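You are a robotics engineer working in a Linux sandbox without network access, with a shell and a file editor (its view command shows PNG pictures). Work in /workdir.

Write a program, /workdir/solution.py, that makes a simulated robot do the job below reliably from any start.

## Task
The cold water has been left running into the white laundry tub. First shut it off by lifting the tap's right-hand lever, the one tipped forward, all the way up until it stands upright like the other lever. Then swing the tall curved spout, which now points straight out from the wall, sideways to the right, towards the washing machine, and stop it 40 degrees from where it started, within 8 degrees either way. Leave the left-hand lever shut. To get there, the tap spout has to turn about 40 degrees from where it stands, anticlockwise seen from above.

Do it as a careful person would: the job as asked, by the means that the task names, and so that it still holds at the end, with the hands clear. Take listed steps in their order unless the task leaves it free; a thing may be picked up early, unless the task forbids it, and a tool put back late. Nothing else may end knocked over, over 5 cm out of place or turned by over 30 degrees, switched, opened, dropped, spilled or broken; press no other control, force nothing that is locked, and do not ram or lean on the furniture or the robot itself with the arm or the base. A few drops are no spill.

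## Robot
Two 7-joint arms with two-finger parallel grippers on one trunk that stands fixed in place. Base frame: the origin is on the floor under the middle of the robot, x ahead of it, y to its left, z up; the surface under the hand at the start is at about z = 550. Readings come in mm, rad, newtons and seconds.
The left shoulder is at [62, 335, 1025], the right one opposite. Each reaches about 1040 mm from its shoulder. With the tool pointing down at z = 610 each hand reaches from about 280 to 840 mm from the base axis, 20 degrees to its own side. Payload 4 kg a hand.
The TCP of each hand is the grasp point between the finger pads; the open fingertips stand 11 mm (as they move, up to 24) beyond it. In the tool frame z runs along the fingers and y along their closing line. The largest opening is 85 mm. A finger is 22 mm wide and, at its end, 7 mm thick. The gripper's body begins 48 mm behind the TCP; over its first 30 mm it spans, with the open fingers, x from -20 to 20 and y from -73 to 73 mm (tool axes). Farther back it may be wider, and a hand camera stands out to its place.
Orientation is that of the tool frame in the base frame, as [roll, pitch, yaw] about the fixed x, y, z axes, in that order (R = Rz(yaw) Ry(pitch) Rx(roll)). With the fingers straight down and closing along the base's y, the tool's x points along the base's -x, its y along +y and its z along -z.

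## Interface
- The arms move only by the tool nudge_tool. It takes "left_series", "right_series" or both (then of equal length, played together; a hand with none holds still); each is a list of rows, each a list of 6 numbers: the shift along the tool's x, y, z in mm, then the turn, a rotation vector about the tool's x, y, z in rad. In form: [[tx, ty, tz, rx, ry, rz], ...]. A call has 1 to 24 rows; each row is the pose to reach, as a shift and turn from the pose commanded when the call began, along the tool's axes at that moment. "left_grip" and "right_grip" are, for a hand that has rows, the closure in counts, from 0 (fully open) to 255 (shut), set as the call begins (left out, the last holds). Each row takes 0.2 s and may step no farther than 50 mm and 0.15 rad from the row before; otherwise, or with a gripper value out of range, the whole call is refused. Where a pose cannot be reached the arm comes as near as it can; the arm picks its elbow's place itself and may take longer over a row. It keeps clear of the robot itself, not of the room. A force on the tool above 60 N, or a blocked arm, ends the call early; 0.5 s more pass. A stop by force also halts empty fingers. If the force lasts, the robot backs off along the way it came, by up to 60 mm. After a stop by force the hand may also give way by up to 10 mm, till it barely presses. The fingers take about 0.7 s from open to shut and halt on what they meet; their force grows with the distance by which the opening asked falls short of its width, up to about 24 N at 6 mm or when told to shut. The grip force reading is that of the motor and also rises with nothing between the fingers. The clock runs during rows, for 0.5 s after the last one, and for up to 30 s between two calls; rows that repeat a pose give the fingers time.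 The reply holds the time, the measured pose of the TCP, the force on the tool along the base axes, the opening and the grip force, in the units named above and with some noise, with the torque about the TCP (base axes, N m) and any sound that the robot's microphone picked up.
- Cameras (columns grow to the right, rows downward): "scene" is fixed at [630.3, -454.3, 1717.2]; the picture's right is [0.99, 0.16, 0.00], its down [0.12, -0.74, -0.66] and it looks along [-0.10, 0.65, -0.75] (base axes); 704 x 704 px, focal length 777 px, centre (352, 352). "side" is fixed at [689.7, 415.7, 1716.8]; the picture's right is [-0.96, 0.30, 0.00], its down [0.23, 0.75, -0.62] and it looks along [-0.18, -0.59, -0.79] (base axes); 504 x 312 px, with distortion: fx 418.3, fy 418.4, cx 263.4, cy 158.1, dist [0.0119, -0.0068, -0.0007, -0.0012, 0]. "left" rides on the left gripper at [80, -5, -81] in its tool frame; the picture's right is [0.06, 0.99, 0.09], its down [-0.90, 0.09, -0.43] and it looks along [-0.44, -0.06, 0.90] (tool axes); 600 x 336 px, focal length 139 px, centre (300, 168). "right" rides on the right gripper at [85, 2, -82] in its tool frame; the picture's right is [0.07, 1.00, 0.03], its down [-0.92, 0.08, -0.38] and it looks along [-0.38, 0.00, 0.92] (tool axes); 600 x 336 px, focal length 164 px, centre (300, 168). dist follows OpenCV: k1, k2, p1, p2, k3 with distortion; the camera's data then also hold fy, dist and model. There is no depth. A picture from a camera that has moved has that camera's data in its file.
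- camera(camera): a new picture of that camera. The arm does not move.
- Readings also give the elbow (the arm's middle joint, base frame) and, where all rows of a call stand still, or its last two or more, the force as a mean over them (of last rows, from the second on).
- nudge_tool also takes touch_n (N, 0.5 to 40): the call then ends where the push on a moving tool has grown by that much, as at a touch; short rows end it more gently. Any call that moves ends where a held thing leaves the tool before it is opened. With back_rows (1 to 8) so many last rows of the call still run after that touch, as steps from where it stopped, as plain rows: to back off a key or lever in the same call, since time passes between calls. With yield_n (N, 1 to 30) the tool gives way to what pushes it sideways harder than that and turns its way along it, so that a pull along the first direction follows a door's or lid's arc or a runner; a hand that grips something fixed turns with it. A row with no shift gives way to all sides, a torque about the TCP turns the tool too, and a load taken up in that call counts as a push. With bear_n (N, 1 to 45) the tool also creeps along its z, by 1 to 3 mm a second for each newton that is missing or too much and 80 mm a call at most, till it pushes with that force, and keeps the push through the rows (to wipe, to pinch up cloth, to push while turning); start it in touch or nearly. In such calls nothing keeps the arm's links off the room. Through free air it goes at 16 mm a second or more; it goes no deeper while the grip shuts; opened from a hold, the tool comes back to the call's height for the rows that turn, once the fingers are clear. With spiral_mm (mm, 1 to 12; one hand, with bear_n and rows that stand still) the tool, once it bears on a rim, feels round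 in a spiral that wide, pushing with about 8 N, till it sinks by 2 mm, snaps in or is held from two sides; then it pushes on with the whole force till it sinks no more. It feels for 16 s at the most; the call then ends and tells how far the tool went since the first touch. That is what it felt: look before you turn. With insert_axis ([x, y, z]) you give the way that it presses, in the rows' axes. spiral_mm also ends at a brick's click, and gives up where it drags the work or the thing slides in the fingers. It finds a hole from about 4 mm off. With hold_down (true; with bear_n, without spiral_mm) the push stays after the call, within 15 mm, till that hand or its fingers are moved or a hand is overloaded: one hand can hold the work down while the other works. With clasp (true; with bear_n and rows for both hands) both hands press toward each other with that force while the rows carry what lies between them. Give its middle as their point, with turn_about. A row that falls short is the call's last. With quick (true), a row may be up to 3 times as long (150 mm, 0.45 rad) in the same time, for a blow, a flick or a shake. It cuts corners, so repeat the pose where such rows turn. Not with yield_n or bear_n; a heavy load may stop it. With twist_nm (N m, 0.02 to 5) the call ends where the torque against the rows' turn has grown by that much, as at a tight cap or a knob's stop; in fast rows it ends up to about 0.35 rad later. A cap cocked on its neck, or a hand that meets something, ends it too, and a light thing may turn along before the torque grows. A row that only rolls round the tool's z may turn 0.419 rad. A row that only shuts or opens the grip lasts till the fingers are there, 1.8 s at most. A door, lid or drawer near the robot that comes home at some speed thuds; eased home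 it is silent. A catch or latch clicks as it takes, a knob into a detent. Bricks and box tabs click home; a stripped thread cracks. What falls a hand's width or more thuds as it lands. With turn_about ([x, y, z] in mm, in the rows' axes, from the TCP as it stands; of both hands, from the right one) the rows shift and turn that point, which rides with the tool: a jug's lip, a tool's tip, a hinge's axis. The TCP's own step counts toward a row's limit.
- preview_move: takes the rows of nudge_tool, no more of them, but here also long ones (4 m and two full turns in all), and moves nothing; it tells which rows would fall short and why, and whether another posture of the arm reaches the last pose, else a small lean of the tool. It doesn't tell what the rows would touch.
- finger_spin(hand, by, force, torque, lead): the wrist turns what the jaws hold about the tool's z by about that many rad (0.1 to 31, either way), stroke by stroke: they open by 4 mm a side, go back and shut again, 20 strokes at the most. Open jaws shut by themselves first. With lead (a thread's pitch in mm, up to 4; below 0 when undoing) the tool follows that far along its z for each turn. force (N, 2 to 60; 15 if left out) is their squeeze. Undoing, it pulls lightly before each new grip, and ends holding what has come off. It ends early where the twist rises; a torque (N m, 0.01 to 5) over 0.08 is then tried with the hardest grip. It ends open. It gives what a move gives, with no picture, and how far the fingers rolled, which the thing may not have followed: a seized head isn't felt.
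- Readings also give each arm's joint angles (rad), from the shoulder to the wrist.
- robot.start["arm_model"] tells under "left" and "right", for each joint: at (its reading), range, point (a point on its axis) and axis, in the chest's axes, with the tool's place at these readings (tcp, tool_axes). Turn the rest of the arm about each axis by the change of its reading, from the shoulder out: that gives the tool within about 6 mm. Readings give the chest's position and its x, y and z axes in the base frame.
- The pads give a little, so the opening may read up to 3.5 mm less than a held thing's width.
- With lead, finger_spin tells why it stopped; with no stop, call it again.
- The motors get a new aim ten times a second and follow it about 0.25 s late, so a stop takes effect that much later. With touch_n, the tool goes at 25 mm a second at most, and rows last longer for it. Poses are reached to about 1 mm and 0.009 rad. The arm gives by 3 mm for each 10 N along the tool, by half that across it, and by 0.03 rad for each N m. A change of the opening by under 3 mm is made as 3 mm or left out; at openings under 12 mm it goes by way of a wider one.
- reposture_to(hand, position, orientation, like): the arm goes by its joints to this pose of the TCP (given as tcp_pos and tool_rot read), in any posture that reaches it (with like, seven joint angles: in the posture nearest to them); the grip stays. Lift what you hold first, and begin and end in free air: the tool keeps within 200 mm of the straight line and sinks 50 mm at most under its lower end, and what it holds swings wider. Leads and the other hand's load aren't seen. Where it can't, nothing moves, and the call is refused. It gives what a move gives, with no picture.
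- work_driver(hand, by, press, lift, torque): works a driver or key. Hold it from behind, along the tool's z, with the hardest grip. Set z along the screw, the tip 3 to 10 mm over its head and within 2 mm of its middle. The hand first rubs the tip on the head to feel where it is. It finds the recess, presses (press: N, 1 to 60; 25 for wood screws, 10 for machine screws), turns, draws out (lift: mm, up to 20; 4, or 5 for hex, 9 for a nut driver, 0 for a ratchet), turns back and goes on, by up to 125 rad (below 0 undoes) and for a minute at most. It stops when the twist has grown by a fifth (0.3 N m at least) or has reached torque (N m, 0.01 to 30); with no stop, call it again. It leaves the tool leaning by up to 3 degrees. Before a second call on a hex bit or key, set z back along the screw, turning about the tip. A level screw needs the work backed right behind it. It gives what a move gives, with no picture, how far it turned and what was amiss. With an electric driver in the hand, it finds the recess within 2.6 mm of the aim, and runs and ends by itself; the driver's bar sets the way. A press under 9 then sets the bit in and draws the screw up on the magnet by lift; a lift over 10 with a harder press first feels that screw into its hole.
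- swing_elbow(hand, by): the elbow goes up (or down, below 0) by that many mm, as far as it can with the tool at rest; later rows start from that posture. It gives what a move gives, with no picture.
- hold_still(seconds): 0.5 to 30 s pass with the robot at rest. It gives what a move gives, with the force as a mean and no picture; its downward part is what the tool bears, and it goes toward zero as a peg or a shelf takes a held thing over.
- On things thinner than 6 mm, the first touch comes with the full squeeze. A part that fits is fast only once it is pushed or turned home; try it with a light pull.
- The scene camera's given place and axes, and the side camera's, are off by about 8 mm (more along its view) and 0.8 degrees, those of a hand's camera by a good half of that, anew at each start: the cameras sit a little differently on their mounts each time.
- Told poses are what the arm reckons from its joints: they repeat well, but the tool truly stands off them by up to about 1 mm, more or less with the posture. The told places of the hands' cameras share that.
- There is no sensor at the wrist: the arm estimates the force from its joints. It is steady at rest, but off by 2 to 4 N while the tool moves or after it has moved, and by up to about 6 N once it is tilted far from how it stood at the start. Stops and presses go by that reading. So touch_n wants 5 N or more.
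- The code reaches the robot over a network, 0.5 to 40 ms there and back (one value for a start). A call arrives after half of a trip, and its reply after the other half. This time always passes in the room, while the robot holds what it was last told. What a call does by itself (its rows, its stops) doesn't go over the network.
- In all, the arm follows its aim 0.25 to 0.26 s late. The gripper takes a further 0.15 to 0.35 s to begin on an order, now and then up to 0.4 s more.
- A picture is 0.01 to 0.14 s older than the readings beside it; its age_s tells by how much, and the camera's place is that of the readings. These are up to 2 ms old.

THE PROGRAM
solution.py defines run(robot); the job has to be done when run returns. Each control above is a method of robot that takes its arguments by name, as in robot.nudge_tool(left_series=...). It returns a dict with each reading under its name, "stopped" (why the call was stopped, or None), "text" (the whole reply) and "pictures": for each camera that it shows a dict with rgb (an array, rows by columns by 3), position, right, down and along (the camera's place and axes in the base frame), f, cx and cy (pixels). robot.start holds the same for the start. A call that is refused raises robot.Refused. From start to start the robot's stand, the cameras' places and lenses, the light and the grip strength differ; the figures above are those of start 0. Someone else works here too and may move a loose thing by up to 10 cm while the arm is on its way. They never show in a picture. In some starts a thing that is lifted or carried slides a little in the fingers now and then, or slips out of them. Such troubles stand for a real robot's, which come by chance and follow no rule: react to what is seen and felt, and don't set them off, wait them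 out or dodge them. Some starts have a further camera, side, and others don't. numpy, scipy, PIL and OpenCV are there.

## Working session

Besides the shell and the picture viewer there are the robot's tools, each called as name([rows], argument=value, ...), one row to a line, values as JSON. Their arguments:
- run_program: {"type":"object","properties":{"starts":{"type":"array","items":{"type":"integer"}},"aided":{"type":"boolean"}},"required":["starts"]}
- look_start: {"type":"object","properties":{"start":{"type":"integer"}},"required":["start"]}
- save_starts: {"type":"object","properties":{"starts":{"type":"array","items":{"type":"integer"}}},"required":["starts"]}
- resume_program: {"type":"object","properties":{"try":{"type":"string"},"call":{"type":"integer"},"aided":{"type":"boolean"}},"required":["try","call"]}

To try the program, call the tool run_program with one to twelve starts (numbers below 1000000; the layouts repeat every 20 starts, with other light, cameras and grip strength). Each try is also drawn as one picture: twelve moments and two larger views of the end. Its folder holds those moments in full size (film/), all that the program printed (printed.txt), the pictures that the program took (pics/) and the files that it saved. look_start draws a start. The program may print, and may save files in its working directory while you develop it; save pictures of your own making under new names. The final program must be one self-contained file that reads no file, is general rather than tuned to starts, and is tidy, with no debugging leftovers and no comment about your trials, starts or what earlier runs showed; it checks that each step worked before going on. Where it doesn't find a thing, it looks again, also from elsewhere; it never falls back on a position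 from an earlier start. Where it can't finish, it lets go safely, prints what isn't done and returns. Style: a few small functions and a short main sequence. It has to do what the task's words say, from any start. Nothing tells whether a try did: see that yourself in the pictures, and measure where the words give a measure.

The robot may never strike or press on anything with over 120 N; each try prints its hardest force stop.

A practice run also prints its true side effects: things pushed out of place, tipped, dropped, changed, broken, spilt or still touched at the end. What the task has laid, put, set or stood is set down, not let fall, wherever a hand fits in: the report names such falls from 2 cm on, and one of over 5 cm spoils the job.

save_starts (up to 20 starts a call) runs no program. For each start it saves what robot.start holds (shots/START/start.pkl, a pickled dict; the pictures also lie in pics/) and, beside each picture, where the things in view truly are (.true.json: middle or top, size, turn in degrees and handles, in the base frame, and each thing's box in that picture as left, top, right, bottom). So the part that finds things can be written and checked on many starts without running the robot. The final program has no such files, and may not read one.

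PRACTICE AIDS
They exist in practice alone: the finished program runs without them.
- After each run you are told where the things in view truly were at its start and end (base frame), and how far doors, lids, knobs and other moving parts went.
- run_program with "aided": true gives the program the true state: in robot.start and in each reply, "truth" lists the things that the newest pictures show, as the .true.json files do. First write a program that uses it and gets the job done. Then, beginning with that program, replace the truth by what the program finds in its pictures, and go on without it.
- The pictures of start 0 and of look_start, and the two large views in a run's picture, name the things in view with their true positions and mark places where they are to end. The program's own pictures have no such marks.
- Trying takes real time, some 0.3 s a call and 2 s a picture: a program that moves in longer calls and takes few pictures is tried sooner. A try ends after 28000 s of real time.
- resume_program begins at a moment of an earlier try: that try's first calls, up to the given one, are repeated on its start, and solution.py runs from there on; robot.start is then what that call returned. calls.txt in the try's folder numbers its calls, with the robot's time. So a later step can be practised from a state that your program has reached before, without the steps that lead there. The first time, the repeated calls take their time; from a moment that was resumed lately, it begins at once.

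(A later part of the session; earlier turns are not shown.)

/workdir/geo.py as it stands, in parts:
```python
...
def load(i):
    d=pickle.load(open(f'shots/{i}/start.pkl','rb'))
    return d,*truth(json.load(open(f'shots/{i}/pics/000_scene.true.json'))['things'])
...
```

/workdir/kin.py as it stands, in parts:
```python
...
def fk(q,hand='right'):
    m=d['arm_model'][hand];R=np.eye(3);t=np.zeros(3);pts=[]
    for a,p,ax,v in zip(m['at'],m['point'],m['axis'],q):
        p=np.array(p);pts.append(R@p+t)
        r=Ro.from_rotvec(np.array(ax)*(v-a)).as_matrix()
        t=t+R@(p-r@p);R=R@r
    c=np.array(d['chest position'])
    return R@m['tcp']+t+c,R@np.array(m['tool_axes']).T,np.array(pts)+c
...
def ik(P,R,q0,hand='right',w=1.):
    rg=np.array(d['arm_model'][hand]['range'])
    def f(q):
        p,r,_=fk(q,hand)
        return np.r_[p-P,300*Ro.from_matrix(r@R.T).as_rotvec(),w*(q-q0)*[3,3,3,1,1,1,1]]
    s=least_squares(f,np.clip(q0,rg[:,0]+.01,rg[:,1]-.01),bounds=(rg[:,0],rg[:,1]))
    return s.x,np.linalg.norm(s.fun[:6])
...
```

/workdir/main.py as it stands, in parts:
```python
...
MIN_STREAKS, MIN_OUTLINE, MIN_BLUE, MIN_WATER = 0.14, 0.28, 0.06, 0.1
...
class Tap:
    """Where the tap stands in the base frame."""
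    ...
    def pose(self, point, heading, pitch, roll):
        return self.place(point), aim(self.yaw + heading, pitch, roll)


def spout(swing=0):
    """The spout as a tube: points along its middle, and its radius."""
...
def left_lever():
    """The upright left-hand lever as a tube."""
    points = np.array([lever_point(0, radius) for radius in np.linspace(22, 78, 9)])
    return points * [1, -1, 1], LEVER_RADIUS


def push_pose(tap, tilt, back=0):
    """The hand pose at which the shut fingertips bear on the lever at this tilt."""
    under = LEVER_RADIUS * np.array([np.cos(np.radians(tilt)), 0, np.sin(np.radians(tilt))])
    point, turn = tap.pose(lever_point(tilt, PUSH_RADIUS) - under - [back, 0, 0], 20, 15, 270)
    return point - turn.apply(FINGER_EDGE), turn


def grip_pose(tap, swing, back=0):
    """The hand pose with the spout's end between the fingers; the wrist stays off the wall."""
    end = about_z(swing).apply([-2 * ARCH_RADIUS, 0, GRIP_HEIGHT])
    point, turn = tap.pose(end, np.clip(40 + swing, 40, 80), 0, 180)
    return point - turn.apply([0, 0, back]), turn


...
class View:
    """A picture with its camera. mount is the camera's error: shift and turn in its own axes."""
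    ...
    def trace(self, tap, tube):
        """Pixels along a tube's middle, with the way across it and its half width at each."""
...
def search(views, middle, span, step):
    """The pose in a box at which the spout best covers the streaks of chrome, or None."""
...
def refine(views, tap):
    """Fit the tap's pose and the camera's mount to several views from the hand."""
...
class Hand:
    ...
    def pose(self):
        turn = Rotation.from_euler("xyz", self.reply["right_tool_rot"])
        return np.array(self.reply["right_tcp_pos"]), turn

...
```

View /workdir/runs/007_start43/film.png

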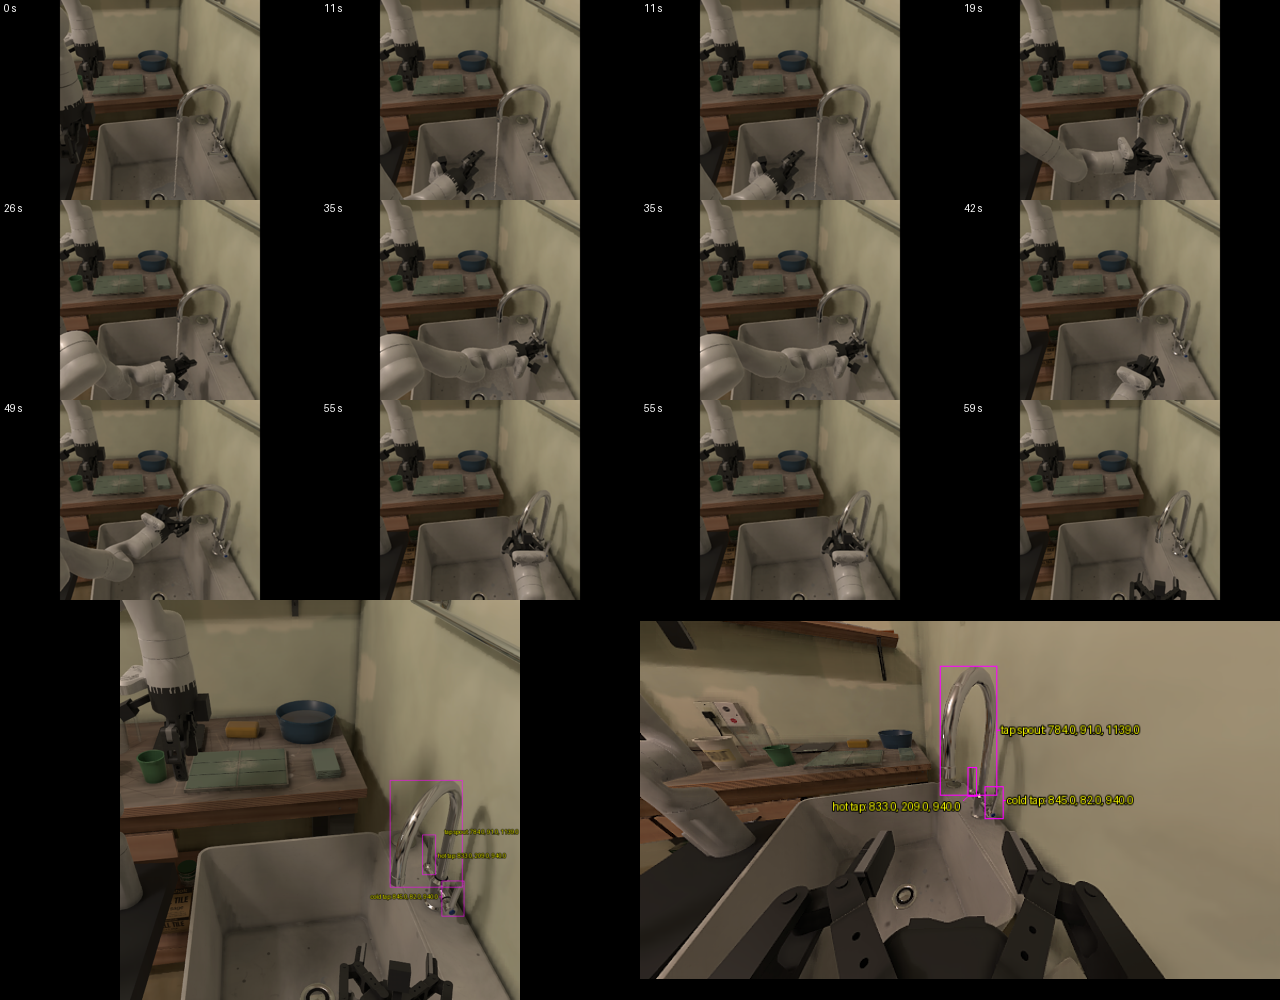

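```bash
cd /workdir && for s in 40 41 42 43; do echo == $s; grep -v follow runs/007_start$s/printed.txt | sed 's/np.float64//g'; done; cat runs/007_start43/calls.txt | cut -c1-200; ls runs/007_start43 runs/007_start43/pics; cat geo.py show.py
```

```text
== 40
streak 0.19062079919044503
[search] -> Tap([826.  26. 896.], 6.00)  (1.8s) 
streak 0.16915410215609306
[search] -> Tap([804.  60. 946.], 0.00)  (2.1s) 
[refine] -> Tap([800.2  65.8 950.8], -1.57)  (0.3s) mount [-0.21 -2.66 -2.39 -0.18 -0.03 -0.05] scores [(0.59), (0.45)] caps [True, True]
[refine] -> Tap([800.7  67.5 950.1], -1.50)  (0.4s) mount [-1.19 -2.07 -0.71  0.    0.05 -0.12] scores [(0.59), (0.44), (0.13)] caps [True, True, True]
[refine] -> Tap([801.2  67.1 949.3], -1.46)  (0.5s) mount [ 0.47 -1.59  0.04 -0.01 -0.1  -0.31] scores [(0.59), (0.44), (0.13), (0.53)] caps [True, True, True, True]
[lift_lever] -> True  (0.0s) 
[water_runs] -> False  (0.0s) 
[read_swing] -> 40  (0.1s) each [(40, (0.54)), (40, (0.57))]
Done: the water is off and the spout has turned by 40 degrees.
== 41
streak 0.18423526534764104
[search] -> Tap([910.  86. 896.], -6.00)  (1.7s) 
streak 0.16821289113017757
[search] -> Tap([904. 104. 938.], -6.00)  (2.0s) 
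[refine] -> Tap([891.9 114.6 944.6], -5.74)  (0.3s) mount [-1.71 -4.62 -3.47  0.43 -0.21  0.47] scores [(0.61), (0.51)] caps [True, True]
[refine] -> Tap([885.8 109.1 946.7], -5.71)  (0.3s) mount [-3.130e+00 -1.600e+00 -1.165e+01  5.500e-01 -1.000e-02  4.200e-01] scores [(0.61), (0.51), (0.18)] caps [True, True, True]
[refine] -> Tap([886.1 108.9 945.9], -5.66)  (0.5s) mount [ -1.14  -0.79 -11.45   0.55  -0.28   0.3 ] scores [(0.61), (0.51), (0.17), (0.5)] caps [True, True, True, True]
[lift_lever] -> True  (0.0s) 
[water_runs] -> False  (0.0s) 
[read_swing] -> 40  (0.1s) each [(40, (0.54)), (40, (0.6))]
Done: the water is off and the spout has turned by 40 degrees.
== 42
streak 0.1984475291372663
[search] -> Tap([838. 110. 908.], -6.00)  (1.3s) 
streak 0.15419416413012577
[search] -> Tap([824.  64. 934.], 0.00)  (1.9s) 
[refine] -> Tap([834.4  68.  942.8], 3.11)  (0.3s) mount [-0.98 -0.43 -0.39 -0.02 -0.2   0.52] scores [(0.48), (0.49)] caps [True, True]
[refine] -> Tap([834.5  68.  942.7], 3.46)  (0.4s) mount [ 0.06  2.73 -0.57  0.37 -0.34  0.37] scores [(0.49), (0.49), (0.21)] caps [True, True, True]
[refine] -> Tap([835.4  67.7 943.3], 2.91)  (0.6s) mount [ 0.95  1.62 -0.99  0.2  -0.33  0.29] scores [(0.5), (0.5), (0.21), (0.47)] caps [True, True, True, True]
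[lift_lever] -> True  (0.0s) 
[water_runs] -> False  (0.0s) 
[read_swing] -> 39  (0.1s) each [(39, (0.51)), (39, (0.53))]
Done: the water is off and the spout has turned by 39 degrees.
== 43
streak 0.19511347110448343
[search] -> Tap([874. 206. 884.], -12.00)  (1.6s) 
streak 0.16689394144842407
[search] -> Tap([836. 152. 942.], 12.00)  (1.8s) 
[refine] -> Tap([838.4 146.1 957.8], 5.83)  (0.3s) mount [ 3.28 -4.36 -7.8   0.04 -0.41  0.22] scores [(0.51), (0.51)] caps [True, True]
[refine] -> Tap([837.7 145.2 957.7], 6.17)  (0.5s) mount [ 2.75 -1.57 -8.36  0.37 -0.34  0.21] scores [(0.5), (0.5), (0.13)] caps [True, True, True]
[refine] -> Tap([837.6 145.5 959.2], 5.90)  (0.6s) mount [ 0.4  -3.07 -8.92  0.26  0.08  0.32] scores [(0.5), (0.5), (0.14), (0.52)] caps [True, True, True, True]
[lift_lever] -> True  (0.0s) 
[water_runs] -> False  (0.0s) 
[read_swing] -> 39  (0.1s) each [(40, (0.51)), (39, (0.54))]
Done: the water is off and the spout has turned by 39 degrees.
1 11.3 s reposture_to
2 11.3 s camera
3 16.1 s nudge_tool
4 16.1 s camera
5 18.8 s nudge_tool
6 18.9 s camera
7 23.4 s nudge_tool
8 23.4 s camera
9 26.5 s nudge_tool
10 30.0 s nudge_tool
11 34.7 s nudge_tool
12 37.4 s nudge_tool
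13 42.4 s nudge_tool
14 42.4 s camera
15 45.0 s nudge_tool
16 48.5 s nudge_tool
17 50.3 s nudge_tool
18 54.8 s nudge_tool
19 56.5 s nudge_tool
20 57.9 s nudge_tool
21 57.9 s camera
22 59.1 s nudge_tool
23 59.1 s camera
runs/007_start43:
calls.txt
film
film.png
pics
printed.txt
solution.py

runs/007_start43/pics:
000_left.json
000_left.png
000_right.json
000_right.png
000_scene.json
000_scene.png
000_side.json
000_side.png
003_right.json
003_right.png
005_right.json
005_right.png
008_right.json
008_right.png
010_right.json
010_right.png
019_right.json
019_right.png
028_right.json
028_right.png
030_right.json
030_right.png
import pickle,numpy as np,cv2,json
def truth(things):
    t={a['name']:a for a in things}
    p=np.array(t['tap spout']['pivot']);h=np.array(t['tap spout']['handles'][0])
    yaw=np.arctan2(*(p-h)[[1,0]])-np.radians(t['tap spout']['now'])
    return p,yaw,t
def Rz(a): return np.array([[np.cos(a),-np.sin(a),0],[np.sin(a),np.cos(a),0],[0,0,1]])
def load(i):
    d=pickle.load(open(f'shots/{i}/start.pkl','rb'))
    return d,*truth(json.load(open(f'shots/{i}/pics/000_scene.true.json'))['things'])
def proj(c,P):
    P=np.asarray(P,float)-c['position'];z=P@c['along']
    return np.stack([c['cx']+c['f']*(P@c['right'])/z,c['cy']+c['f']*(P@c['down'])/z],-1)
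if __name__=='__main__':
    ims=[]
    for i in range(20):
        d,p,yaw,t=load(i)
        L=lambda q:np.round((np.array(q)-p)@Rz(yaw),1)
        print(i,p,round(np.degrees(yaw),1),L(t['cold tap']['pivot']),L(t['cold tap']['handles'][0]),L(t['tap spout']['handles'][0]))
        if i in (17,11,13,19,2,0):
            c=d['pictures']['scene'];im=c['rgb'][:,:,::-1].copy()
            a=np.linspace(0,np.pi,20)
            pts=np.vstack([[0,0,-80],[0,0,0],np.c_[-95+95*np.cos(a),0*a,175+95*np.sin(a)],[-190,0,125]])
            for pl in (pts,[[0,72,40],[0,70,-40],[0,-70,-40],[-75,-72,-40+27]]):
                cv2.polylines(im,[proj(c,np.array(pl)@Rz(yaw).T+p).astype(np.int32)],False,(0,255,255),1)
            ims.append(im)
    cv2.imwrite('pics/z.png',np.vstack([np.hstack(ims[r*3:r*3+3]) for r in range(2)]))
import pickle,numpy as np,cv2,sys
v,p,y=pickle.load(open(sys.argv[1]+'/views.pkl','rb'))
ims=[a[1]['rgb'][:,:,::-1] for a in v]
while len(ims)%3: ims.append(ims[0]*0)
cv2.imwrite('pics/z.png',np.vstack([np.hstack(ims[r:r+3]) for r in range(0,len(ims),3)]))
```

```bash
cd /workdir && cat runs/007_start43/pics/008_right.json; cat > ov.py <<'EOF'
import sys,glob,json,numpy as np,cv2
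from PIL import Image
import main as M
def pics(run,cam='right'):
    out=[]
    for f in sorted(glob.glob(f'{run}/pics/*_{cam}.png')):
        j=json.load(open(f[:-3]+'json')); j['rgb']=np.array(Image.open(f).convert('RGB')); out.append(j)
    return out
def draw(p,v,tap,swing=0):
    im=p['rgb'][:,:,::-1].copy()
    for tube in (M.spout(swing),M.left_lever()):
        m,a,h=v.trace(tap,tube)
        for q in np.r_[m+a*h,m-a*h]:
            if abs(q)<3000: cv2.circle(im,(int(round(q.real)),int(round(q.imag))),1,(0,255,255),-1)
    return im
if __name__=='__main__':
    run=sys.argv[1]; P=pics(run)[1:]
    ov=M.View(pics(run,'scene')[0]); r=M.search([ov],*M.WORKSPACE,step=12)
    V=[M.View(P[0])]; tap=M.search([ov]+V,r.origin,[110]*3,step=8)
    n=int(sys.argv[2]) if len(sys.argv)>2 else 4
    for p in P[1:n]:
        V.append(M.View(p,V[0].mount)); tap=M.refine(V,tap)
    ims=[draw(p,M.View(p,V[0].mount),tap,40 if i>n else 0) for i,p in enumerate(P)]
    while len(ims)%3: ims.append(ims[0]*0)
    cv2.imwrite('pics/z.png',np.vstack([np.hstack(ims[r:r+3]) for r in range(0,len(ims),3)]))
EOF
python ov.py runs/007_start43; cat kin.py plan.py
```

```text
{"position": [650.8, -10.5, 1086.2], "right": [0.288, -0.9558, 0.0596], "down": [-0.6679, -0.245, -0.7028], "along": [0.6864, 0.1626, -0.7089], "f": 148.3, "cx": 300.0, "cy": 168.0, "age_s": 0.018}import numpy as np,pickle
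from scipy.spatial.transform import Rotation as Ro
from scipy.optimize import least_squares
from geo import *
d=pickle.load(open('shots/0/start.pkl','rb'))
def fk(q,hand='right'):
    m=d['arm_model'][hand];R=np.eye(3);t=np.zeros(3);pts=[]
    for a,p,ax,v in zip(m['at'],m['point'],m['axis'],q):
        p=np.array(p);pts.append(R@p+t)
        r=Ro.from_rotvec(np.array(ax)*(v-a)).as_matrix()
        t=t+R@(p-r@p);R=R@r
    c=np.array(d['chest position'])
    return R@m['tcp']+t+c,R@np.array(m['tool_axes']).T,np.array(pts)+c
def aim(h,p,r):
    return Ro.from_euler('ZYZ',[h,90+p,r],degrees=True).as_matrix()
def ik(P,R,q0,hand='right',w=1.):
    rg=np.array(d['arm_model'][hand]['range'])
    def f(q):
        p,r,_=fk(q,hand)
        return np.r_[p-P,300*Ro.from_matrix(r@R.T).as_rotvec(),w*(q-q0)*[3,3,3,1,1,1,1]]
    s=least_squares(f,np.clip(q0,rg[:,0]+.01,rg[:,1]-.01),bounds=(rg[:,0],rg[:,1]))
    return s.x,np.linalg.norm(s.fun[:6])
if __name__=='__main__':
    np.set_printoptions(precision=2,suppress=True,linewidth=200)
    print(aim(0,90,0),aim(0,0,-90))
    q0=np.array(d['arm_model']['right']['at'])
    for i in (0,5,11,4,16):
        _,p,yaw,_=load(i);Y=np.degrees(yaw)
        print(i,p,Y)
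        for name,P,R in [('look',np.array([480,-150,1100]),aim(10,20,-90)),('pre',p+Rz(yaw)@[-200,-130,0],aim(Y+20,15,-90)),('under',p+Rz(yaw)@[-85,-80,-35],aim(Y+20,15,-90)),('up',p+Rz(yaw)@[-30,-80,25],aim(Y+20,15,-90)),
            ('sp0',p+Rz(yaw)@[-190,0,143],aim(Y+5,10,-180)),('sp1',p+Rz(yaw+.7)@[-190,0,143],aim(Y+45,10,-180))]:
            for qq in ([.3,.1,0,2,0,-.5,-2],[.3,.1,0,2,2.8,.5,1]):
                q,e=ik(P,R,np.array(qq));print('  ',name,q,round(e,1),fk(q)[2][3],fk(q)[2][5])
from kin import *
np.set_printoptions(precision=2,suppress=True,linewidth=200)
res={}
for i in range(20):
    s,p,yaw,_=load(i);Y=np.degrees(yaw);T=lambda *v:p+Rz(yaw)@v
    q=np.array(s['right_joint angles'])
    for name,P,h,pi,r in [('n1',T(-190,-290,80),40,10,100),('n2',T(-150,-190,60),45,10,180),('n3',T(-160,-130,30),25,15,270),('under',T(-85,-80,-35),20,15,270),('up',T(-30,-80,25),20,15,270),('n2b',T(-150,-190,60),45,10,180),
        ('pre',T(-244,-45,143),40,0,180),('sp0',T(-190,0,143),40,0,180),('sp1',T(-146,-122,143),80,0,180),('back',T(-160,-200,143),80,0,180),('end',T(-220,-270,140),55,0,180)]:
        q1,e=ik(P,aim(Y+h,pi,r),np.array([.3,.7,0,2.1,0,-1,np.radians(180-r)]))
        if name in('n1','n2','n3') and i in(0,5,11):
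            print(i,name,[np.round((fk(q+(q1-q)*t)[0]-p)@Rz(yaw)).astype(int).tolist() for t in np.linspace(0,1,7)])
        q=q1;pts=fk(q)[2]
        res.setdefault(name,[]).append(np.r_[q,e,pts[3][2],pts[5][2]])
for k,v in res.items(): print(k,'\n  ',np.min(v,0),'\n  ',np.max(v,0))
```

View /workdir/pics/z.png

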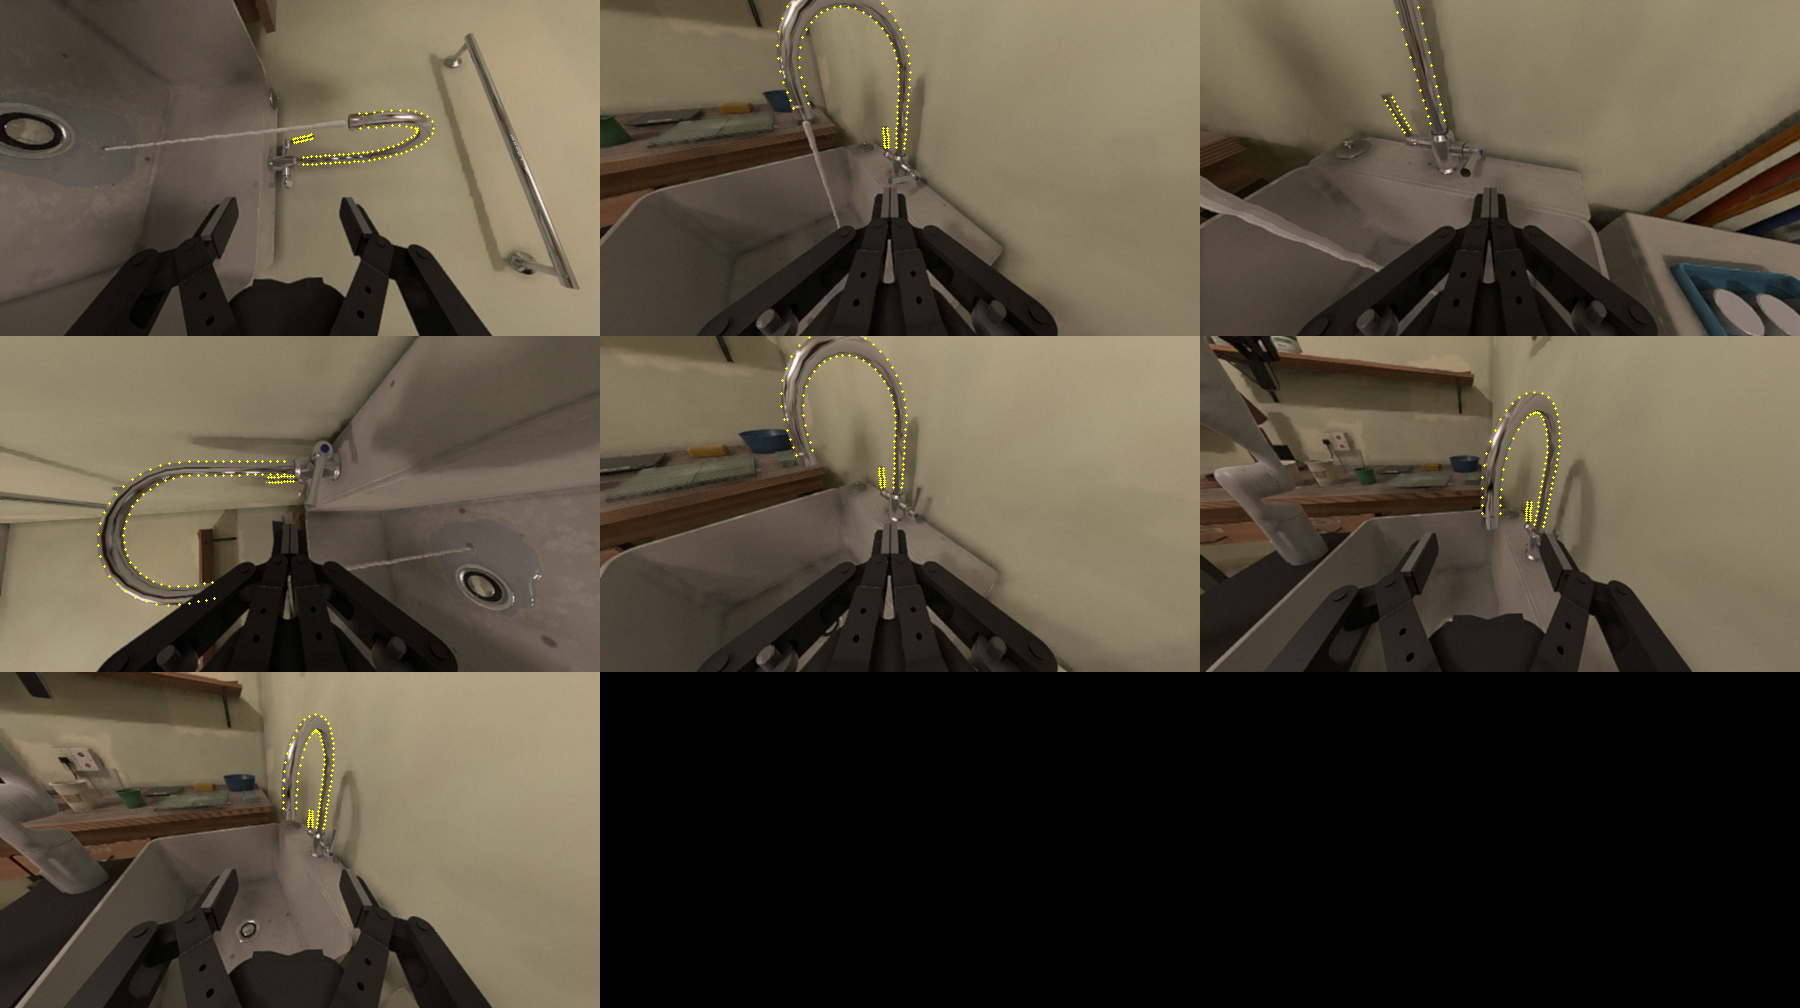

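```bash
cd /workdir && cat > plan2.py <<'EOF'
from kin import *
import main as M
np.set_printoptions(precision=2,suppress=True,linewidth=200)
taps=[M.Tap(*load(i)[1],np.degrees(load(i)[2])) for i in range(20)]
for i,t in enumerate(taps): print(i,t.origin,round(t.yaw,1))
C={'far':M.FAR_VIEW,'side':M.SIDE_VIEW,'front':M.FRONT_VIEW,'lever':M.LEVER_VIEW,'lever2':([-130,-130,30],42,0,270),'lever3':([-130,-130,20],45,-3,270),'clear':M.CLEAR_VIEW}
F={k:(lambda t,v=v:t.pose(*v)) for k,v in C.items()}
F['push92']=lambda t:M.push_pose(t,92);F['push0']=lambda t:M.push_pose(t,0);F['g0']=lambda t:M.grip_pose(t,0);F['g40']=lambda t:M.grip_pose(t,40)
for k,f in F.items():
    R=[]
    for t in taps:
        P,T=f(t); roll=C[k][3] if k in C else (270 if 'push' in k else 180)
        q,e=ik(P,T.as_matrix(),np.array([.0,.8,-.4,1.9,0.5,-1,np.radians(180-roll)]))
        R.append(np.r_[q,e,fk(q)[2][3][2]])
    R=np.array(R);print(k,'\n ',R.min(0),'\n ',R.max(0),R[:,5].argmax())
EOF
python plan2.py
```

```text
0 [801.  67. 950.] -1.8
1 [886. 109. 946.] -6.0
2 [835.  67. 944.] 2.7
3 [839. 146. 960.] 5.4
4 [889.   2. 950.] -5.1
5 [834. -80. 951.] -6.9
6 [819. 131. 944.] 1.2
7 [829.  13. 948.] -1.2
8 [869. 153. 956.] 3.9
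9 [855.  37. 952.] 0.9
10 [866.  55. 958.] -3.3
11 [839. 185. 941.] 4.5
12 [880. 127. 958.] 5.4
13 [874.  52. 957.] -1.2
14 [848. 108. 958.] 3.6
15 [847. 147. 952.] 3.3
16 [883. 139. 946.] 5.7
17 [880.  68. 942.] -0.9
18 [857. 112. 952.] 3.6
19 [848. 101. 960.] 3.6
far 
  [  -0.63    0.47   -0.21    1.7     1.26   -1.47    0.61    0.01 1348.14] 
  [  -0.29    0.7     0.06    2.18    1.69   -1.09    0.93    0.02 1399.95] 1
side 
  [  -0.45    0.54   -0.35    1.71    0.75   -1.2    -0.61    0.01 1333.6 ] 
  [  -0.12    0.75   -0.1     2.18    1.27   -0.89   -0.19    0.02 1385.49] 1
front 
  [   0.05    0.64   -0.55    1.73   -0.81   -1.1     0.38    0.01 1302.5 ] 
  [   0.35    0.86   -0.42    2.21   -0.42   -0.77    0.77    0.02 1362.78] 12
lever 
  [  -0.35    0.82   -0.35    1.37    0.89   -1.09   -2.26    0.01 1247.31] 
  [  -0.01    1.02   -0.17    1.9     1.39   -0.79   -1.82    0.02 1312.49] 1
lever2 
  [  -0.27    0.91   -0.39    1.62    0.37   -1.34   -1.71    0.01 1237.78] 
  [   0.08    1.04   -0.21    2.08    0.79   -1.01   -1.4     0.01 1285.65] 16
lever3 
  [  -0.28    0.98   -0.37    1.57    0.48   -1.41   -1.74    0.01 1214.22] 
  [   0.06    1.11   -0.19    2.04    0.88   -1.08   -1.44    0.01 1260.94] 16
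clear 
  [  -0.61    0.67   -0.2     1.26    1.49   -1.6    -0.99    0.01 1280.15] 
  [  -0.27    0.92    0.      1.83    1.73   -1.24   -0.66    0.02 1356.23] 1
push92 
  [   0.03    0.94   -0.46    1.49   -0.48   -1.09   -1.25    0.01 1217.67] 
  [   0.35    1.1    -0.35    1.99   -0.1    -0.74   -0.93    0.02 1273.77] 16
push0 
  [   0.01    0.83   -0.44    1.28   -0.59   -0.82   -1.25    0.01 1239.15] 
  [   0.34    1.04   -0.35    1.82   -0.11   -0.48   -0.79    0.02 1311.54] 12
g0 
  [  -0.01    0.6    -0.55    1.73   -0.11   -1.13    0.12    0.01 1315.47] 
  [   0.31    0.82   -0.43    2.18    0.33   -0.83    0.45    0.01 1373.46] 12
g40 
  [  -0.37    0.83   -0.28    0.84    1.52   -1.47   -1.18    0.01 1205.35] 
  [  -0.01    1.13   -0.15    1.53    1.72   -1.15   -0.78    0.03 1308.91] 1
```

```bash
cd /workdir && sed -i 's/^LEVER_VIEW = .*/LEVER_VIEW = ([-130, -135, 30], 42, 0, 270)/' main.py && cat > mkdbg.sh <<'EOF'
sed 's/    if score.max() < MIN_STREAKS:/    print("streak", score.max())\n&/' main.py > solution.py && cat dbg.txt >> solution.py && python -c "import solution"
EOF
cat >> dbg.txt <<'EOF'
_run = run
def run(robot):
    _run(robot)
    print(" " * 2200)
EOF
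sh mkdbg.sh; cat t2.py
```

```text
import geo,numpy as np,time,sys,types
np.set_printoptions(precision=1,suppress=True)
src=open('main.py').read().replace("    if score.max() < MIN_STREAKS:\n        return None\n","    globals()['last']=score,origins\n")
S=types.ModuleType('S');exec(src,S.__dict__)
for i in range(int(sys.argv[1]),int(sys.argv[2])):
    d,p,yaw,tt=geo.load(i);out=[i]
    for cam in ('scene','side'):
        t=time.time();v=[S.View(d['pictures'][cam])]
        tap=S.search(v,*S.WORKSPACE,12);sc,g=S.last;ray=p+[-95,0,160]-v[0].position;ray/=np.linalg.norm(ray)
        far=np.linalg.norm(np.cross(g-p,ray),axis=1)>80
        out+=[np.r_[tap.origin-p,tap.yaw-np.degrees(yaw)],round(sc.max(),3),round(sc[:,far].max(),3),round(time.time()-t,1)]
    print(*out)
```

run_program(starts=[44,45,48,51,52,56])

```text
start 44: the program ran to its end; ended at 57 s after 23 calls; force stops 0; side effects: none; picture: runs/008_start44/film.png
truly, at the start (base frame, mm): cold tap middle [865.0, -60.0, 917.0], turned to 70.0 degrees (shut 0.0, open 85.0); tap spout middle [812.0, 9.0, 1130.0], turned to 0.0 degrees (shut 0.0, open 60.0)
truly, at the end (base frame, mm): cold tap middle [884.0, -62.0, 931.0], turned to -0.0 degrees (shut 0.0, open 85.0); tap spout middle [826.0, -43.0, 1130.0], turned to 40.2 degrees (shut 0.0, open 60.0); laundry tablet middle [704.0, -385.0, 865.0], turned -89.0 degrees; washer hot valve middle [824.0, -484.0, 1088.0], turned to 90.0 degrees (shut 0.0, open 90.0); laundry tablet middle [705.0, -433.0, 865.0], turned -80.0 degrees; laundry tablet tray middle [705.0, -433.0, 860.0], turned -89.0 degrees; laundry tablet middle [706.0, -481.0, 865.0], turned -71.0 degrees; washer cold valve middle [814.0, -584.0, 1088.0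], turned to 90.0 degrees (shut 0.0, open 90.0); hot tap middle [895.0, 65.0, 931.0], turned to 0.0 degrees (shut 0.0, open 85.0); painters rag middle [528.0, -617.0, 853.0], its own corners [[404.0, -504.0, 853.0], [414.0, -740.0, 853.0], [653.0, -729.0, 853.0], [641.0, -494.0, 853.0]], 100% lying open
truly, parts that move: cold tap turns from 0 (shut) to 85 (open) degrees: 70 at the start, -0 to 70 on the way, -0 at the end; tap spout turns from 0 (shut) to 60 (open) degrees: 0 at the start, 0 to 40.2 on the way, 40.2 at the end; washer hot valve turns from 0 (shut) to 90 (open) degrees: 90 at the start, 90 to 90 on the way, 90 at the end; washer cold valve turns from 0 (shut) to 90 (open) degrees: 90 at the start, 90 to 90 on the way, 90 at the end; washing machine soap drawer slides from 0 (shut) to 200 (open) mm: 0 at the start, 0 to 0 on the way, 0 at the end; hot tap turns from 0 (shut) to 85 (open) degrees: 0 at the start, 0 to 0 on the way, 0 at the end
low t=56.9 {} stop=None err=[-0.6  0.6 -0.5] F=[-2.3, -0.3, 2.2] w=85.3 q=[-0.429, 0.782, -0.019, 1.559, 1.628, -1.489, -0.805] el=[327.0, -458.0, 1324.0]
[read_swing] -> 40  (0.1s) each [(40, np.float64(0.58)), (40, np.float64(0.55))]
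Done: the water is off and the spout has turned by 40 degrees.

start 45: the program ran to its end; ended at 57 s after 23 calls; force stops 0; side effects: none; picture: runs/008_start45/film.png
truly, at the start (base frame, mm): cold tap middle [807.0, -141.0, 918.0], turned to 70.0 degrees (shut 0.0, open 85.0); tap spout middle [756.0, -71.0, 1131.0], turned to 0.0 degrees (shut 0.0, open 60.0)
truly, at the end (base frame, mm): cold tap middle [826.0, -143.0, 931.0], turned to -0.0 degrees (shut 0.0, open 85.0); tap spout middle [768.0, -122.0, 1131.0], turned to 39.4 degrees (shut 0.0, open 60.0); laundry tablet middle [637.0, -461.0, 866.0], turned -91.0 degrees; washer hot valve middle [753.0, -564.0, 1089.0], turned to 90.0 degrees (shut 0.0, open 90.0); laundry tablet middle [637.0, -509.0, 866.0], turned -82.0 degrees; laundry tablet tray middle [637.0, -509.0, 861.0], turned -91.0 degrees; laundry tablet middle [636.0, -557.0, 866.0], turned -73.0 degrees; washer cold valve middle [741.0, -663.0, 1089.0], turned to 90.0 degrees (shut 0.0, open 90.0); hot tap middle [841.0, -17.0, 931.0], turned to 0.0 degrees (shut 0.0, open 85.0); painters rag middle [454.0, -687.0, 854.0], its own corners [[334.0, -571.0, 854.0], [336.0, -807.0, 854.0], [575.0, -803.0, 854.0], [571.0, -568.0, 854.0]], 100% lying open
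truly, parts that move: cold tap turns from 0 (shut) to 85 (open) degrees: 70 at the start, -0 to 70 on the way, -0 at the end; tap spout turns from 0 (shut) to 60 (open) degrees: 0 at the start, -0.1 to 39.4 on the way, 39.4 at the end; washer hot valve turns from 0 (shut) to 90 (open) degrees: 90 at the start, 90 to 90 on the way, 90 at the end; washer cold valve turns from 0 (shut) to 90 (open) degrees: 90 at the start, 90 to 90 on the way, 90 at the end; hot tap turns from 0 (shut) to 85 (open) degrees: 0 at the start, 0 to 0 on the way, 0 at the end
llow t=57.2 {} stop=None err=[-0.3  0.5 -0.3] F=[1.8, 1.0, -1.6] w=85.2 q=[-0.784, 0.738, -0.272, 1.698, 1.819, -1.438, -0.744] el=[256.1, -533.0, 1336.9]
[read_swing] -> 40  (0.1s) each [(39, np.float64(0.53)), (40, np.float64(0.59))]
Done: the water is off and the spout has turned by 40 degrees.

start 48: the program ran to its end; ended at 56 s after 23 calls; force stops 0; side effects: none; picture: runs/008_start48/film.png
truly, at the start (base frame, mm): cold tap middle [854.0, 89.0, 923.0], turned to 70.0 degrees (shut 0.0, open 85.0); tap spout middle [791.0, 148.0, 1136.0], turned to 0.0 degrees (shut 0.0, open 60.0)
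truly, at the end (base frame, mm): cold tap middle [874.0, 90.0, 936.0], turned to -0.0 degrees (shut 0.0, open 85.0); tap spout middle [813.0, 99.0, 1136.0], turned to 39.9 degrees (shut 0.0, open 60.0); laundry tablet middle [749.0, -258.0, 871.0], turned -80.0 degrees; washer hot valve middle [882.0, -337.0, 1094.0], turned to 90.0 degrees (shut 0.0, open 90.0); laundry tablet middle [757.0, -306.0, 871.0], turned -71.0 degrees; laundry tablet tray middle [757.0, -306.0, 866.0], turned -80.0 degrees; laundry tablet middle [765.0, -353.0, 871.0], turned -62.0 degrees; washer cold valve middle [889.0, -437.0, 1094.0], turned to 90.0 degrees (shut 0.0, open 90.0); hot tap middle [865.0, 217.0, 936.0], turned to 0.0 degrees (shut 0.0, open 85.0); painters rag middle [611.0, -515.0, 859.0], its own corners [[471.0, -424.0, 859.0], [519.0, -655.0, 859.0], [753.0, -605.0, 859.0], [703.0, -375.0, 859.0]], 100% lying open
truly, parts that move: cold tap turns from 0 (shut) to 85 (open) degrees: 70 at the start, -0 to 70 on the way, -0 at the end; tap spout turns from 0 (shut) to 60 (open) degrees: 0 at the start, 0 to 39.9 on the way, 39.9 at the end; washer hot valve turns from 0 (shut) to 90 (open) degrees: 90 at the start, 90 to 90 on the way, 90 at the end; hot tap turns from 0 (shut) to 85 (open) degrees: 0 at the start, 0 to 0 on the way, 0 at the end; washing machine soap drawer slides from 0 (shut) to 200 (open) mm: 0 at the start, 0 to 0 on the way, 0 at the end; washer cold valve turns from 0 (shut) to 90 (open) degrees: 90 at the start, 90 to 90 on the way, 90 at the end
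llow t=56.1 {} stop=None err=[ 1.1  0.9 -0.5] F=[-0.2, 0.3, 0.9] w=85.2 q=[-0.206, 0.838, -0.017, 1.405, 1.597, -1.449, -0.901] el=[365.1, -399.0, 1306.2]
[read_swing] -> 40  (0.1s) each [(40, np.float64(0.53)), (40, np.float64(0.54))]
Done: the water is off and the spout has turned by 40 degrees.

start 51: the program ran to its end; ended at 58 s after 23 calls; force stops 0; side effects: none; picture: runs/008_start51/film.png
truly, at the start (base frame, mm): cold tap middle [824.0, 120.0, 908.0], turned to 70.0 degrees (shut 0.0, open 85.0); tap spout middle [761.0, 179.0, 1121.0], turned to 0.0 degrees (shut 0.0, open 60.0)
truly, at the end (base frame, mm): cold tap middle [844.0, 121.0, 921.0], turned to -0.0 degrees (shut 0.0, open 85.0); tap spout middle [783.0, 130.0, 1121.0], turned to 40.1 degrees (shut 0.0, open 60.0); laundry tablet middle [721.0, -228.0, 855.0], turned -80.0 degrees; washer hot valve middle [855.0, -305.0, 1079.0], turned to 90.0 degrees (shut 0.0, open 90.0); laundry tablet middle [730.0, -275.0, 855.0], turned -71.0 degrees; laundry tablet tray middle [730.0, -275.0, 850.0], turned -80.0 degrees; laundry tablet middle [739.0, -322.0, 855.0], turned -62.0 degrees; washer cold valve middle [863.0, -405.0, 1079.0], turned to 90.0 degrees (shut 0.0, open 90.0); hot tap middle [834.0, 248.0, 921.0], turned to 0.0 degrees (shut 0.0, open 85.0); painters rag middle [586.0, -485.0, 843.0], its own corners [[445.0, -395.0, 843.0], [495.0, -626.0, 843.0], [728.0, -575.0, 843.0], [677.0, -345.0, 843.0]], 100% lying open
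truly, parts that move: cold tap turns from 0 (shut) to 85 (open) degrees: 70 at the start, -0 to 70 on the way, -0 at the end; tap spout turns from 0 (shut) to 60 (open) degrees: 0 at the start, -0.3 to 40.1 on the way, 40.1 at the end; washer hot valve turns from 0 (shut) to 90 (open) degrees: 90 at the start, 90 to 90 on the way, 90 at the end; washer cold valve turns from 0 (shut) to 90 (open) degrees: 90 at the start, 90 to 90 on the way, 90 at the end; washing machine soap drawer slides from 0 (shut) to 200 (open) mm: 0 at the start, 0 to 0 on the way, 0 at the end; hot tap turns from 0 (shut) to 85 (open) degrees: 0 at the start, 0 to 0 on the way, 0 at the end
follow t=57.8 {} stop=None err=[ 0.4 -1.  -0.5] F=[0.8, 0.7, 3.5] w=85.2 q=[-0.093, 0.806, 0.099, 1.536, 1.511, -1.491, -0.806] el=[362.0, -363.9, 1316.0]
[read_swing] -> 40  (0.1s) each [(40, np.float64(0.56)), (40, np.float64(0.58))]
Done: the water is off and the spout has turned by 40 degrees.

start 52: the program ran to its end; ended at 57 s after 23 calls; force stops 0; side effects: none; picture: runs/008_start52/film.png
truly, at the start (base frame, mm): cold tap middle [867.0, 62.0, 925.0], turned to 70.0 degrees (shut 0.0, open 85.0); tap spout middle [802.0, 120.0, 1138.0], turned to 0.0 degrees (shut 0.0, open 60.0)
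truly, at the end (base frame, mm): cold tap middle [886.0, 64.0, 939.0], turned to -0.0 degrees (shut 0.0, open 85.0); tap spout middle [826.0, 72.0, 1138.0], turned to 40.2 degrees (shut 0.0, open 60.0); laundry tablet middle [771.0, -288.0, 873.0], turned -78.0 degrees; washer hot valve middle [906.0, -362.0, 1096.0], turned to 90.0 degrees (shut 0.0, open 90.0); laundry tablet middle [781.0, -335.0, 873.0], turned -69.0 degrees; laundry tablet tray middle [781.0, -335.0, 868.0], turned -78.0 degrees; laundry tablet middle [790.0, -382.0, 873.0], turned -60.0 degrees; washer cold valve middle [916.0, -462.0, 1096.0], turned to 90.0 degrees (shut 0.0, open 90.0); hot tap middle [874.0, 191.0, 939.0], turned to 0.0 degrees (shut 0.0, open 85.0); painters rag middle [641.0, -548.0, 861.0], its own corners [[498.0, -461.0, 861.0], [552.0, -691.0, 861.0], [784.0, -634.0, 861.0], [729.0, -406.0, 861.0]], 100% lying open
truly, parts that move: cold tap turns from 0 (shut) to 85 (open) degrees: 70 at the start, -0 to 70 on the way, -0 at the end; tap spout turns from 0 (shut) to 60 (open) degrees: 0 at the start, 0 to 40.2 on the way, 40.2 at the end; washer hot valve turns from 0 (shut) to 90 (open) degrees: 90 at the start, 90 to 90 on the way, 90 at the end; washer cold valve turns from 0 (shut) to 90 (open) degrees: 90 at the start, 90 to 90 on the way, 90 at the end; washing machine soap drawer slides from 0 (shut) to 200 (open) mm: 0 at the start, 0 to 0 on the way, 0 at the end; hot tap turns from 0 (shut) to 85 (open) degrees: 0 at the start, 0 to 0 on the way, 0 at the end
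llow t=56.8 {} stop=None err=[ 0.6  0.9 -0.6] F=[0.0, -1.1, -0.6] w=85.2 q=[-0.195, 0.904, 0.087, 1.246, 1.588, -1.571, -0.991] el=[383.1, -400.1, 1285.2]
[read_swing] -> 40  (0.1s) each [(40, np.float64(0.56)), (40, np.float64(0.57))]
Done: the water is off and the spout has turned by 40 degrees.

start 56: the program ran to its end; ended at 55 s after 23 calls; force stops 0; side effects: none; picture: runs/008_start56/film.png
truly, at the start (base frame, mm): cold tap middle [871.0, 74.0, 913.0], turned to 70.0 degrees (shut 0.0, open 85.0); tap spout middle [806.0, 131.0, 1126.0], turned to 0.0 degrees (shut 0.0, open 60.0)
truly, at the end (base frame, mm): cold tap middle [890.0, 76.0, 927.0], turned to -0.0 degrees (shut 0.0, open 85.0); tap spout middle [829.0, 83.0, 1126.0], turned to 40.2 degrees (shut 0.0, open 60.0); laundry tablet middle [777.0, -276.0, 861.0], turned -78.0 degrees; washer hot valve middle [913.0, -350.0, 1085.0], turned to 90.0 degrees (shut 0.0, open 90.0); laundry tablet middle [787.0, -323.0, 861.0], turned -69.0 degrees; laundry tablet tray middle [787.0, -323.0, 856.0], turned -78.0 degrees; laundry tablet middle [796.0, -370.0, 861.0], turned -60.0 degrees; washer cold valve middle [923.0, -450.0, 1085.0], turned to 90.0 degrees (shut 0.0, open 90.0); hot tap middle [877.0, 203.0, 927.0], turned to 0.0 degrees (shut 0.0, open 85.0); painters rag middle [648.0, -537.0, 849.0], its own corners [[505.0, -451.0, 849.0], [560.0, -681.0, 849.0], [792.0, -623.0, 849.0], [735.0, -395.0, 849.0]], 100% lying open
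truly, parts that move: cold tap turns from 0 (shut) to 85 (open) degrees: 70 at the start, -0 to 70 on the way, -0 at the end; tap spout turns from 0 (shut) to 60 (open) degrees: 0 at the start, 0 to 40.2 on the way, 40.2 at the end; hot tap turns from 0 (shut) to 85 (open) degrees: 0 at the start, 0 to 0 on the way, 0 at the end; washer hot valve turns from 0 (shut) to 90 (open) degrees: 90 at the start, 90 to 90 on the way, 90 at the end; washer cold valve turns from 0 (shut) to 90 (open) degrees: 90 at the start, 90 to 90 on the way, 90 at the end
  follow t=55.4 {} stop=None err=[0.7 0.6 0.3] F=[0.5, -0.3, 2.6] w=85.1 q=[-0.182, 0.927, 0.075, 1.234, 1.583, -1.552, -0.981] el=[389.9, -396.0, 1276.9]
[read_swing] -> 40  (0.1s) each [(40, np.float64(0.59)), (40, np.float64(0.57))]
Done: the water is off and the spout has turned by 40 degrees.
```

save_starts(starts=[1000,1001,1002,1003,1004,1005,1006,1007,1008,1009,1010,1011,1012,1013,1014,1015,1016,1017,1018,1019])

```text
shots/1000: start.pkl, pics/000_scene.true.json, pics/000_right.true.json, pics/000_left.true.json, pics/000_side.true.json
shots/1001: start.pkl, pics/000_scene.true.json, pics/000_right.true.json, pics/000_left.true.json, pics/000_side.true.json
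shots/1002: start.pkl, pics/000_scene.true.json, pics/000_right.true.json, pics/000_left.true.json, pics/000_side.true.json
shots/1003: start.pkl, pics/000_scene.true.json, pics/000_right.true.json, pics/000_left.true.json, pics/000_side.true.json
shots/1004: start.pkl, pics/000_scene.true.json, pics/000_right.true.json, pics/000_left.true.json, pics/000_side.true.json
shots/1005: start.pkl, pics/000_scene.true.json, pics/000_right.true.json, pics/000_left.true.json, pics/000_side.true.json
shots/1006: start.pkl, pics/000_scene.true.json, pics/000_right.true.json, pics/000_left.true.json, pics/000_side.true.json
shots/1007: start.pkl, pics/000_scene.true.json, pics/000_right.true.json, pics/000_left.true.json, pics/000_side.true.json
shots/1008: start.pkl, pics/000_scene.true.json, pics/000_right.true.json, pics/000_left.true.json, pics/000_side.true.json
shots/1009: start.pkl, pics/000_scene.true.json, pics/000_right.true.json, pics/000_left.true.json, pics/000_side.true.json
shots/1010: start.pkl, pics/000_scene.true.json, pics/000_right.true.json, pics/000_left.true.json, pics/000_side.true.json
shots/1011: start.pkl, pics/000_scene.true.json, pics/000_right.true.json, pics/000_left.true.json, pics/000_side.true.json
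shots/1012: start.pkl, pics/000_scene.true.json, pics/000_right.true.json, pics/000_left.true.json, pics/000_side.true.json
shots/1013: start.pkl, pics/000_scene.true.json, pics/000_right.true.json, pics/000_left.true.json, pics/000_side.true.json
shots/1014: start.pkl, pics/000_scene.true.json, pics/000_right.true.json, pics/000_left.true.json, pics/000_side.true.json
shots/1015: start.pkl, pics/000_scene.true.json, pics/000_right.true.json, pics/000_left.true.json, pics/000_side.true.json
shots/1016: start.pkl, pics/000_scene.true.json, pics/000_right.true.json, pics/000_left.true.json, pics/000_side.true.json
shots/1017: start.pkl, pics/000_scene.true.json, pics/000_right.true.json, pics/000_left.true.json, pics/000_side.true.json
shots/1018: start.pkl, pics/000_scene.true.json, pics/000_right.true.json, pics/000_left.true.json, pics/000_side.true.json
shots/1019: start.pkl, pics/000_scene.true.json, pics/000_right.true.json, pics/000_left.true.json, pics/000_side.true.json
```

save_starts(starts=[1020,1021,1022,1023,1024,1025,1026,1027,1028,1029,1030,1031,1032,1033,1034,1035,1036,1037,1038,1039])

```text
shots/1020: start.pkl, pics/000_scene.true.json, pics/000_right.true.json, pics/000_left.true.json, pics/000_side.true.json
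shots/1021: start.pkl, pics/000_scene.true.json, pics/000_right.true.json, pics/000_left.true.json, pics/000_side.true.json
shots/1022: start.pkl, pics/000_scene.true.json, pics/000_right.true.json, pics/000_left.true.json, pics/000_side.true.json
shots/1023: start.pkl, pics/000_scene.true.json, pics/000_right.true.json, pics/000_left.true.json, pics/000_side.true.json
shots/1024: start.pkl, pics/000_scene.true.json, pics/000_right.true.json, pics/000_left.true.json, pics/000_side.true.json
shots/1025: start.pkl, pics/000_scene.true.json, pics/000_right.true.json, pics/000_left.true.json, pics/000_side.true.json
shots/1026: start.pkl, pics/000_scene.true.json, pics/000_right.true.json, pics/000_left.true.json, pics/000_side.true.json
shots/1027: start.pkl, pics/000_scene.true.json, pics/000_right.true.json, pics/000_left.true.json, pics/000_side.true.json
shots/1028: start.pkl, pics/000_scene.true.json, pics/000_right.true.json, pics/000_left.true.json, pics/000_side.true.json
shots/1029: start.pkl, pics/000_scene.true.json, pics/000_right.true.json, pics/000_left.true.json, pics/000_side.true.json
shots/1030: start.pkl, pics/000_scene.true.json, pics/000_right.true.json, pics/000_left.true.json, pics/000_side.true.json
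shots/1031: start.pkl, pics/000_scene.true.json, pics/000_right.true.json, pics/000_left.true.json, pics/000_side.true.json
shots/1032: start.pkl, pics/000_scene.true.json, pics/000_right.true.json, pics/000_left.true.json, pics/000_side.true.json
shots/1033: start.pkl, pics/000_scene.true.json, pics/000_right.true.json, pics/000_left.true.json, pics/000_side.true.json
shots/1034: start.pkl, pics/000_scene.true.json, pics/000_right.true.json, pics/000_left.true.json, pics/000_side.true.json
shots/1035: start.pkl, pics/000_scene.true.json, pics/000_right.true.json, pics/000_left.true.json, pics/000_side.true.json
shots/1036: start.pkl, pics/000_scene.true.json, pics/000_right.true.json, pics/000_left.true.json, pics/000_side.true.json
shots/1037: start.pkl, pics/000_scene.true.json, pics/000_right.true.json, pics/000_left.true.json, pics/000_side.true.json
shots/1038: start.pkl, pics/000_scene.true.json, pics/000_right.true.json, pics/000_left.true.json, pics/000_side.true.json
shots/1039: start.pkl, pics/000_scene.true.json, pics/000_right.true.json, pics/000_left.true.json, pics/000_side.true.json
```

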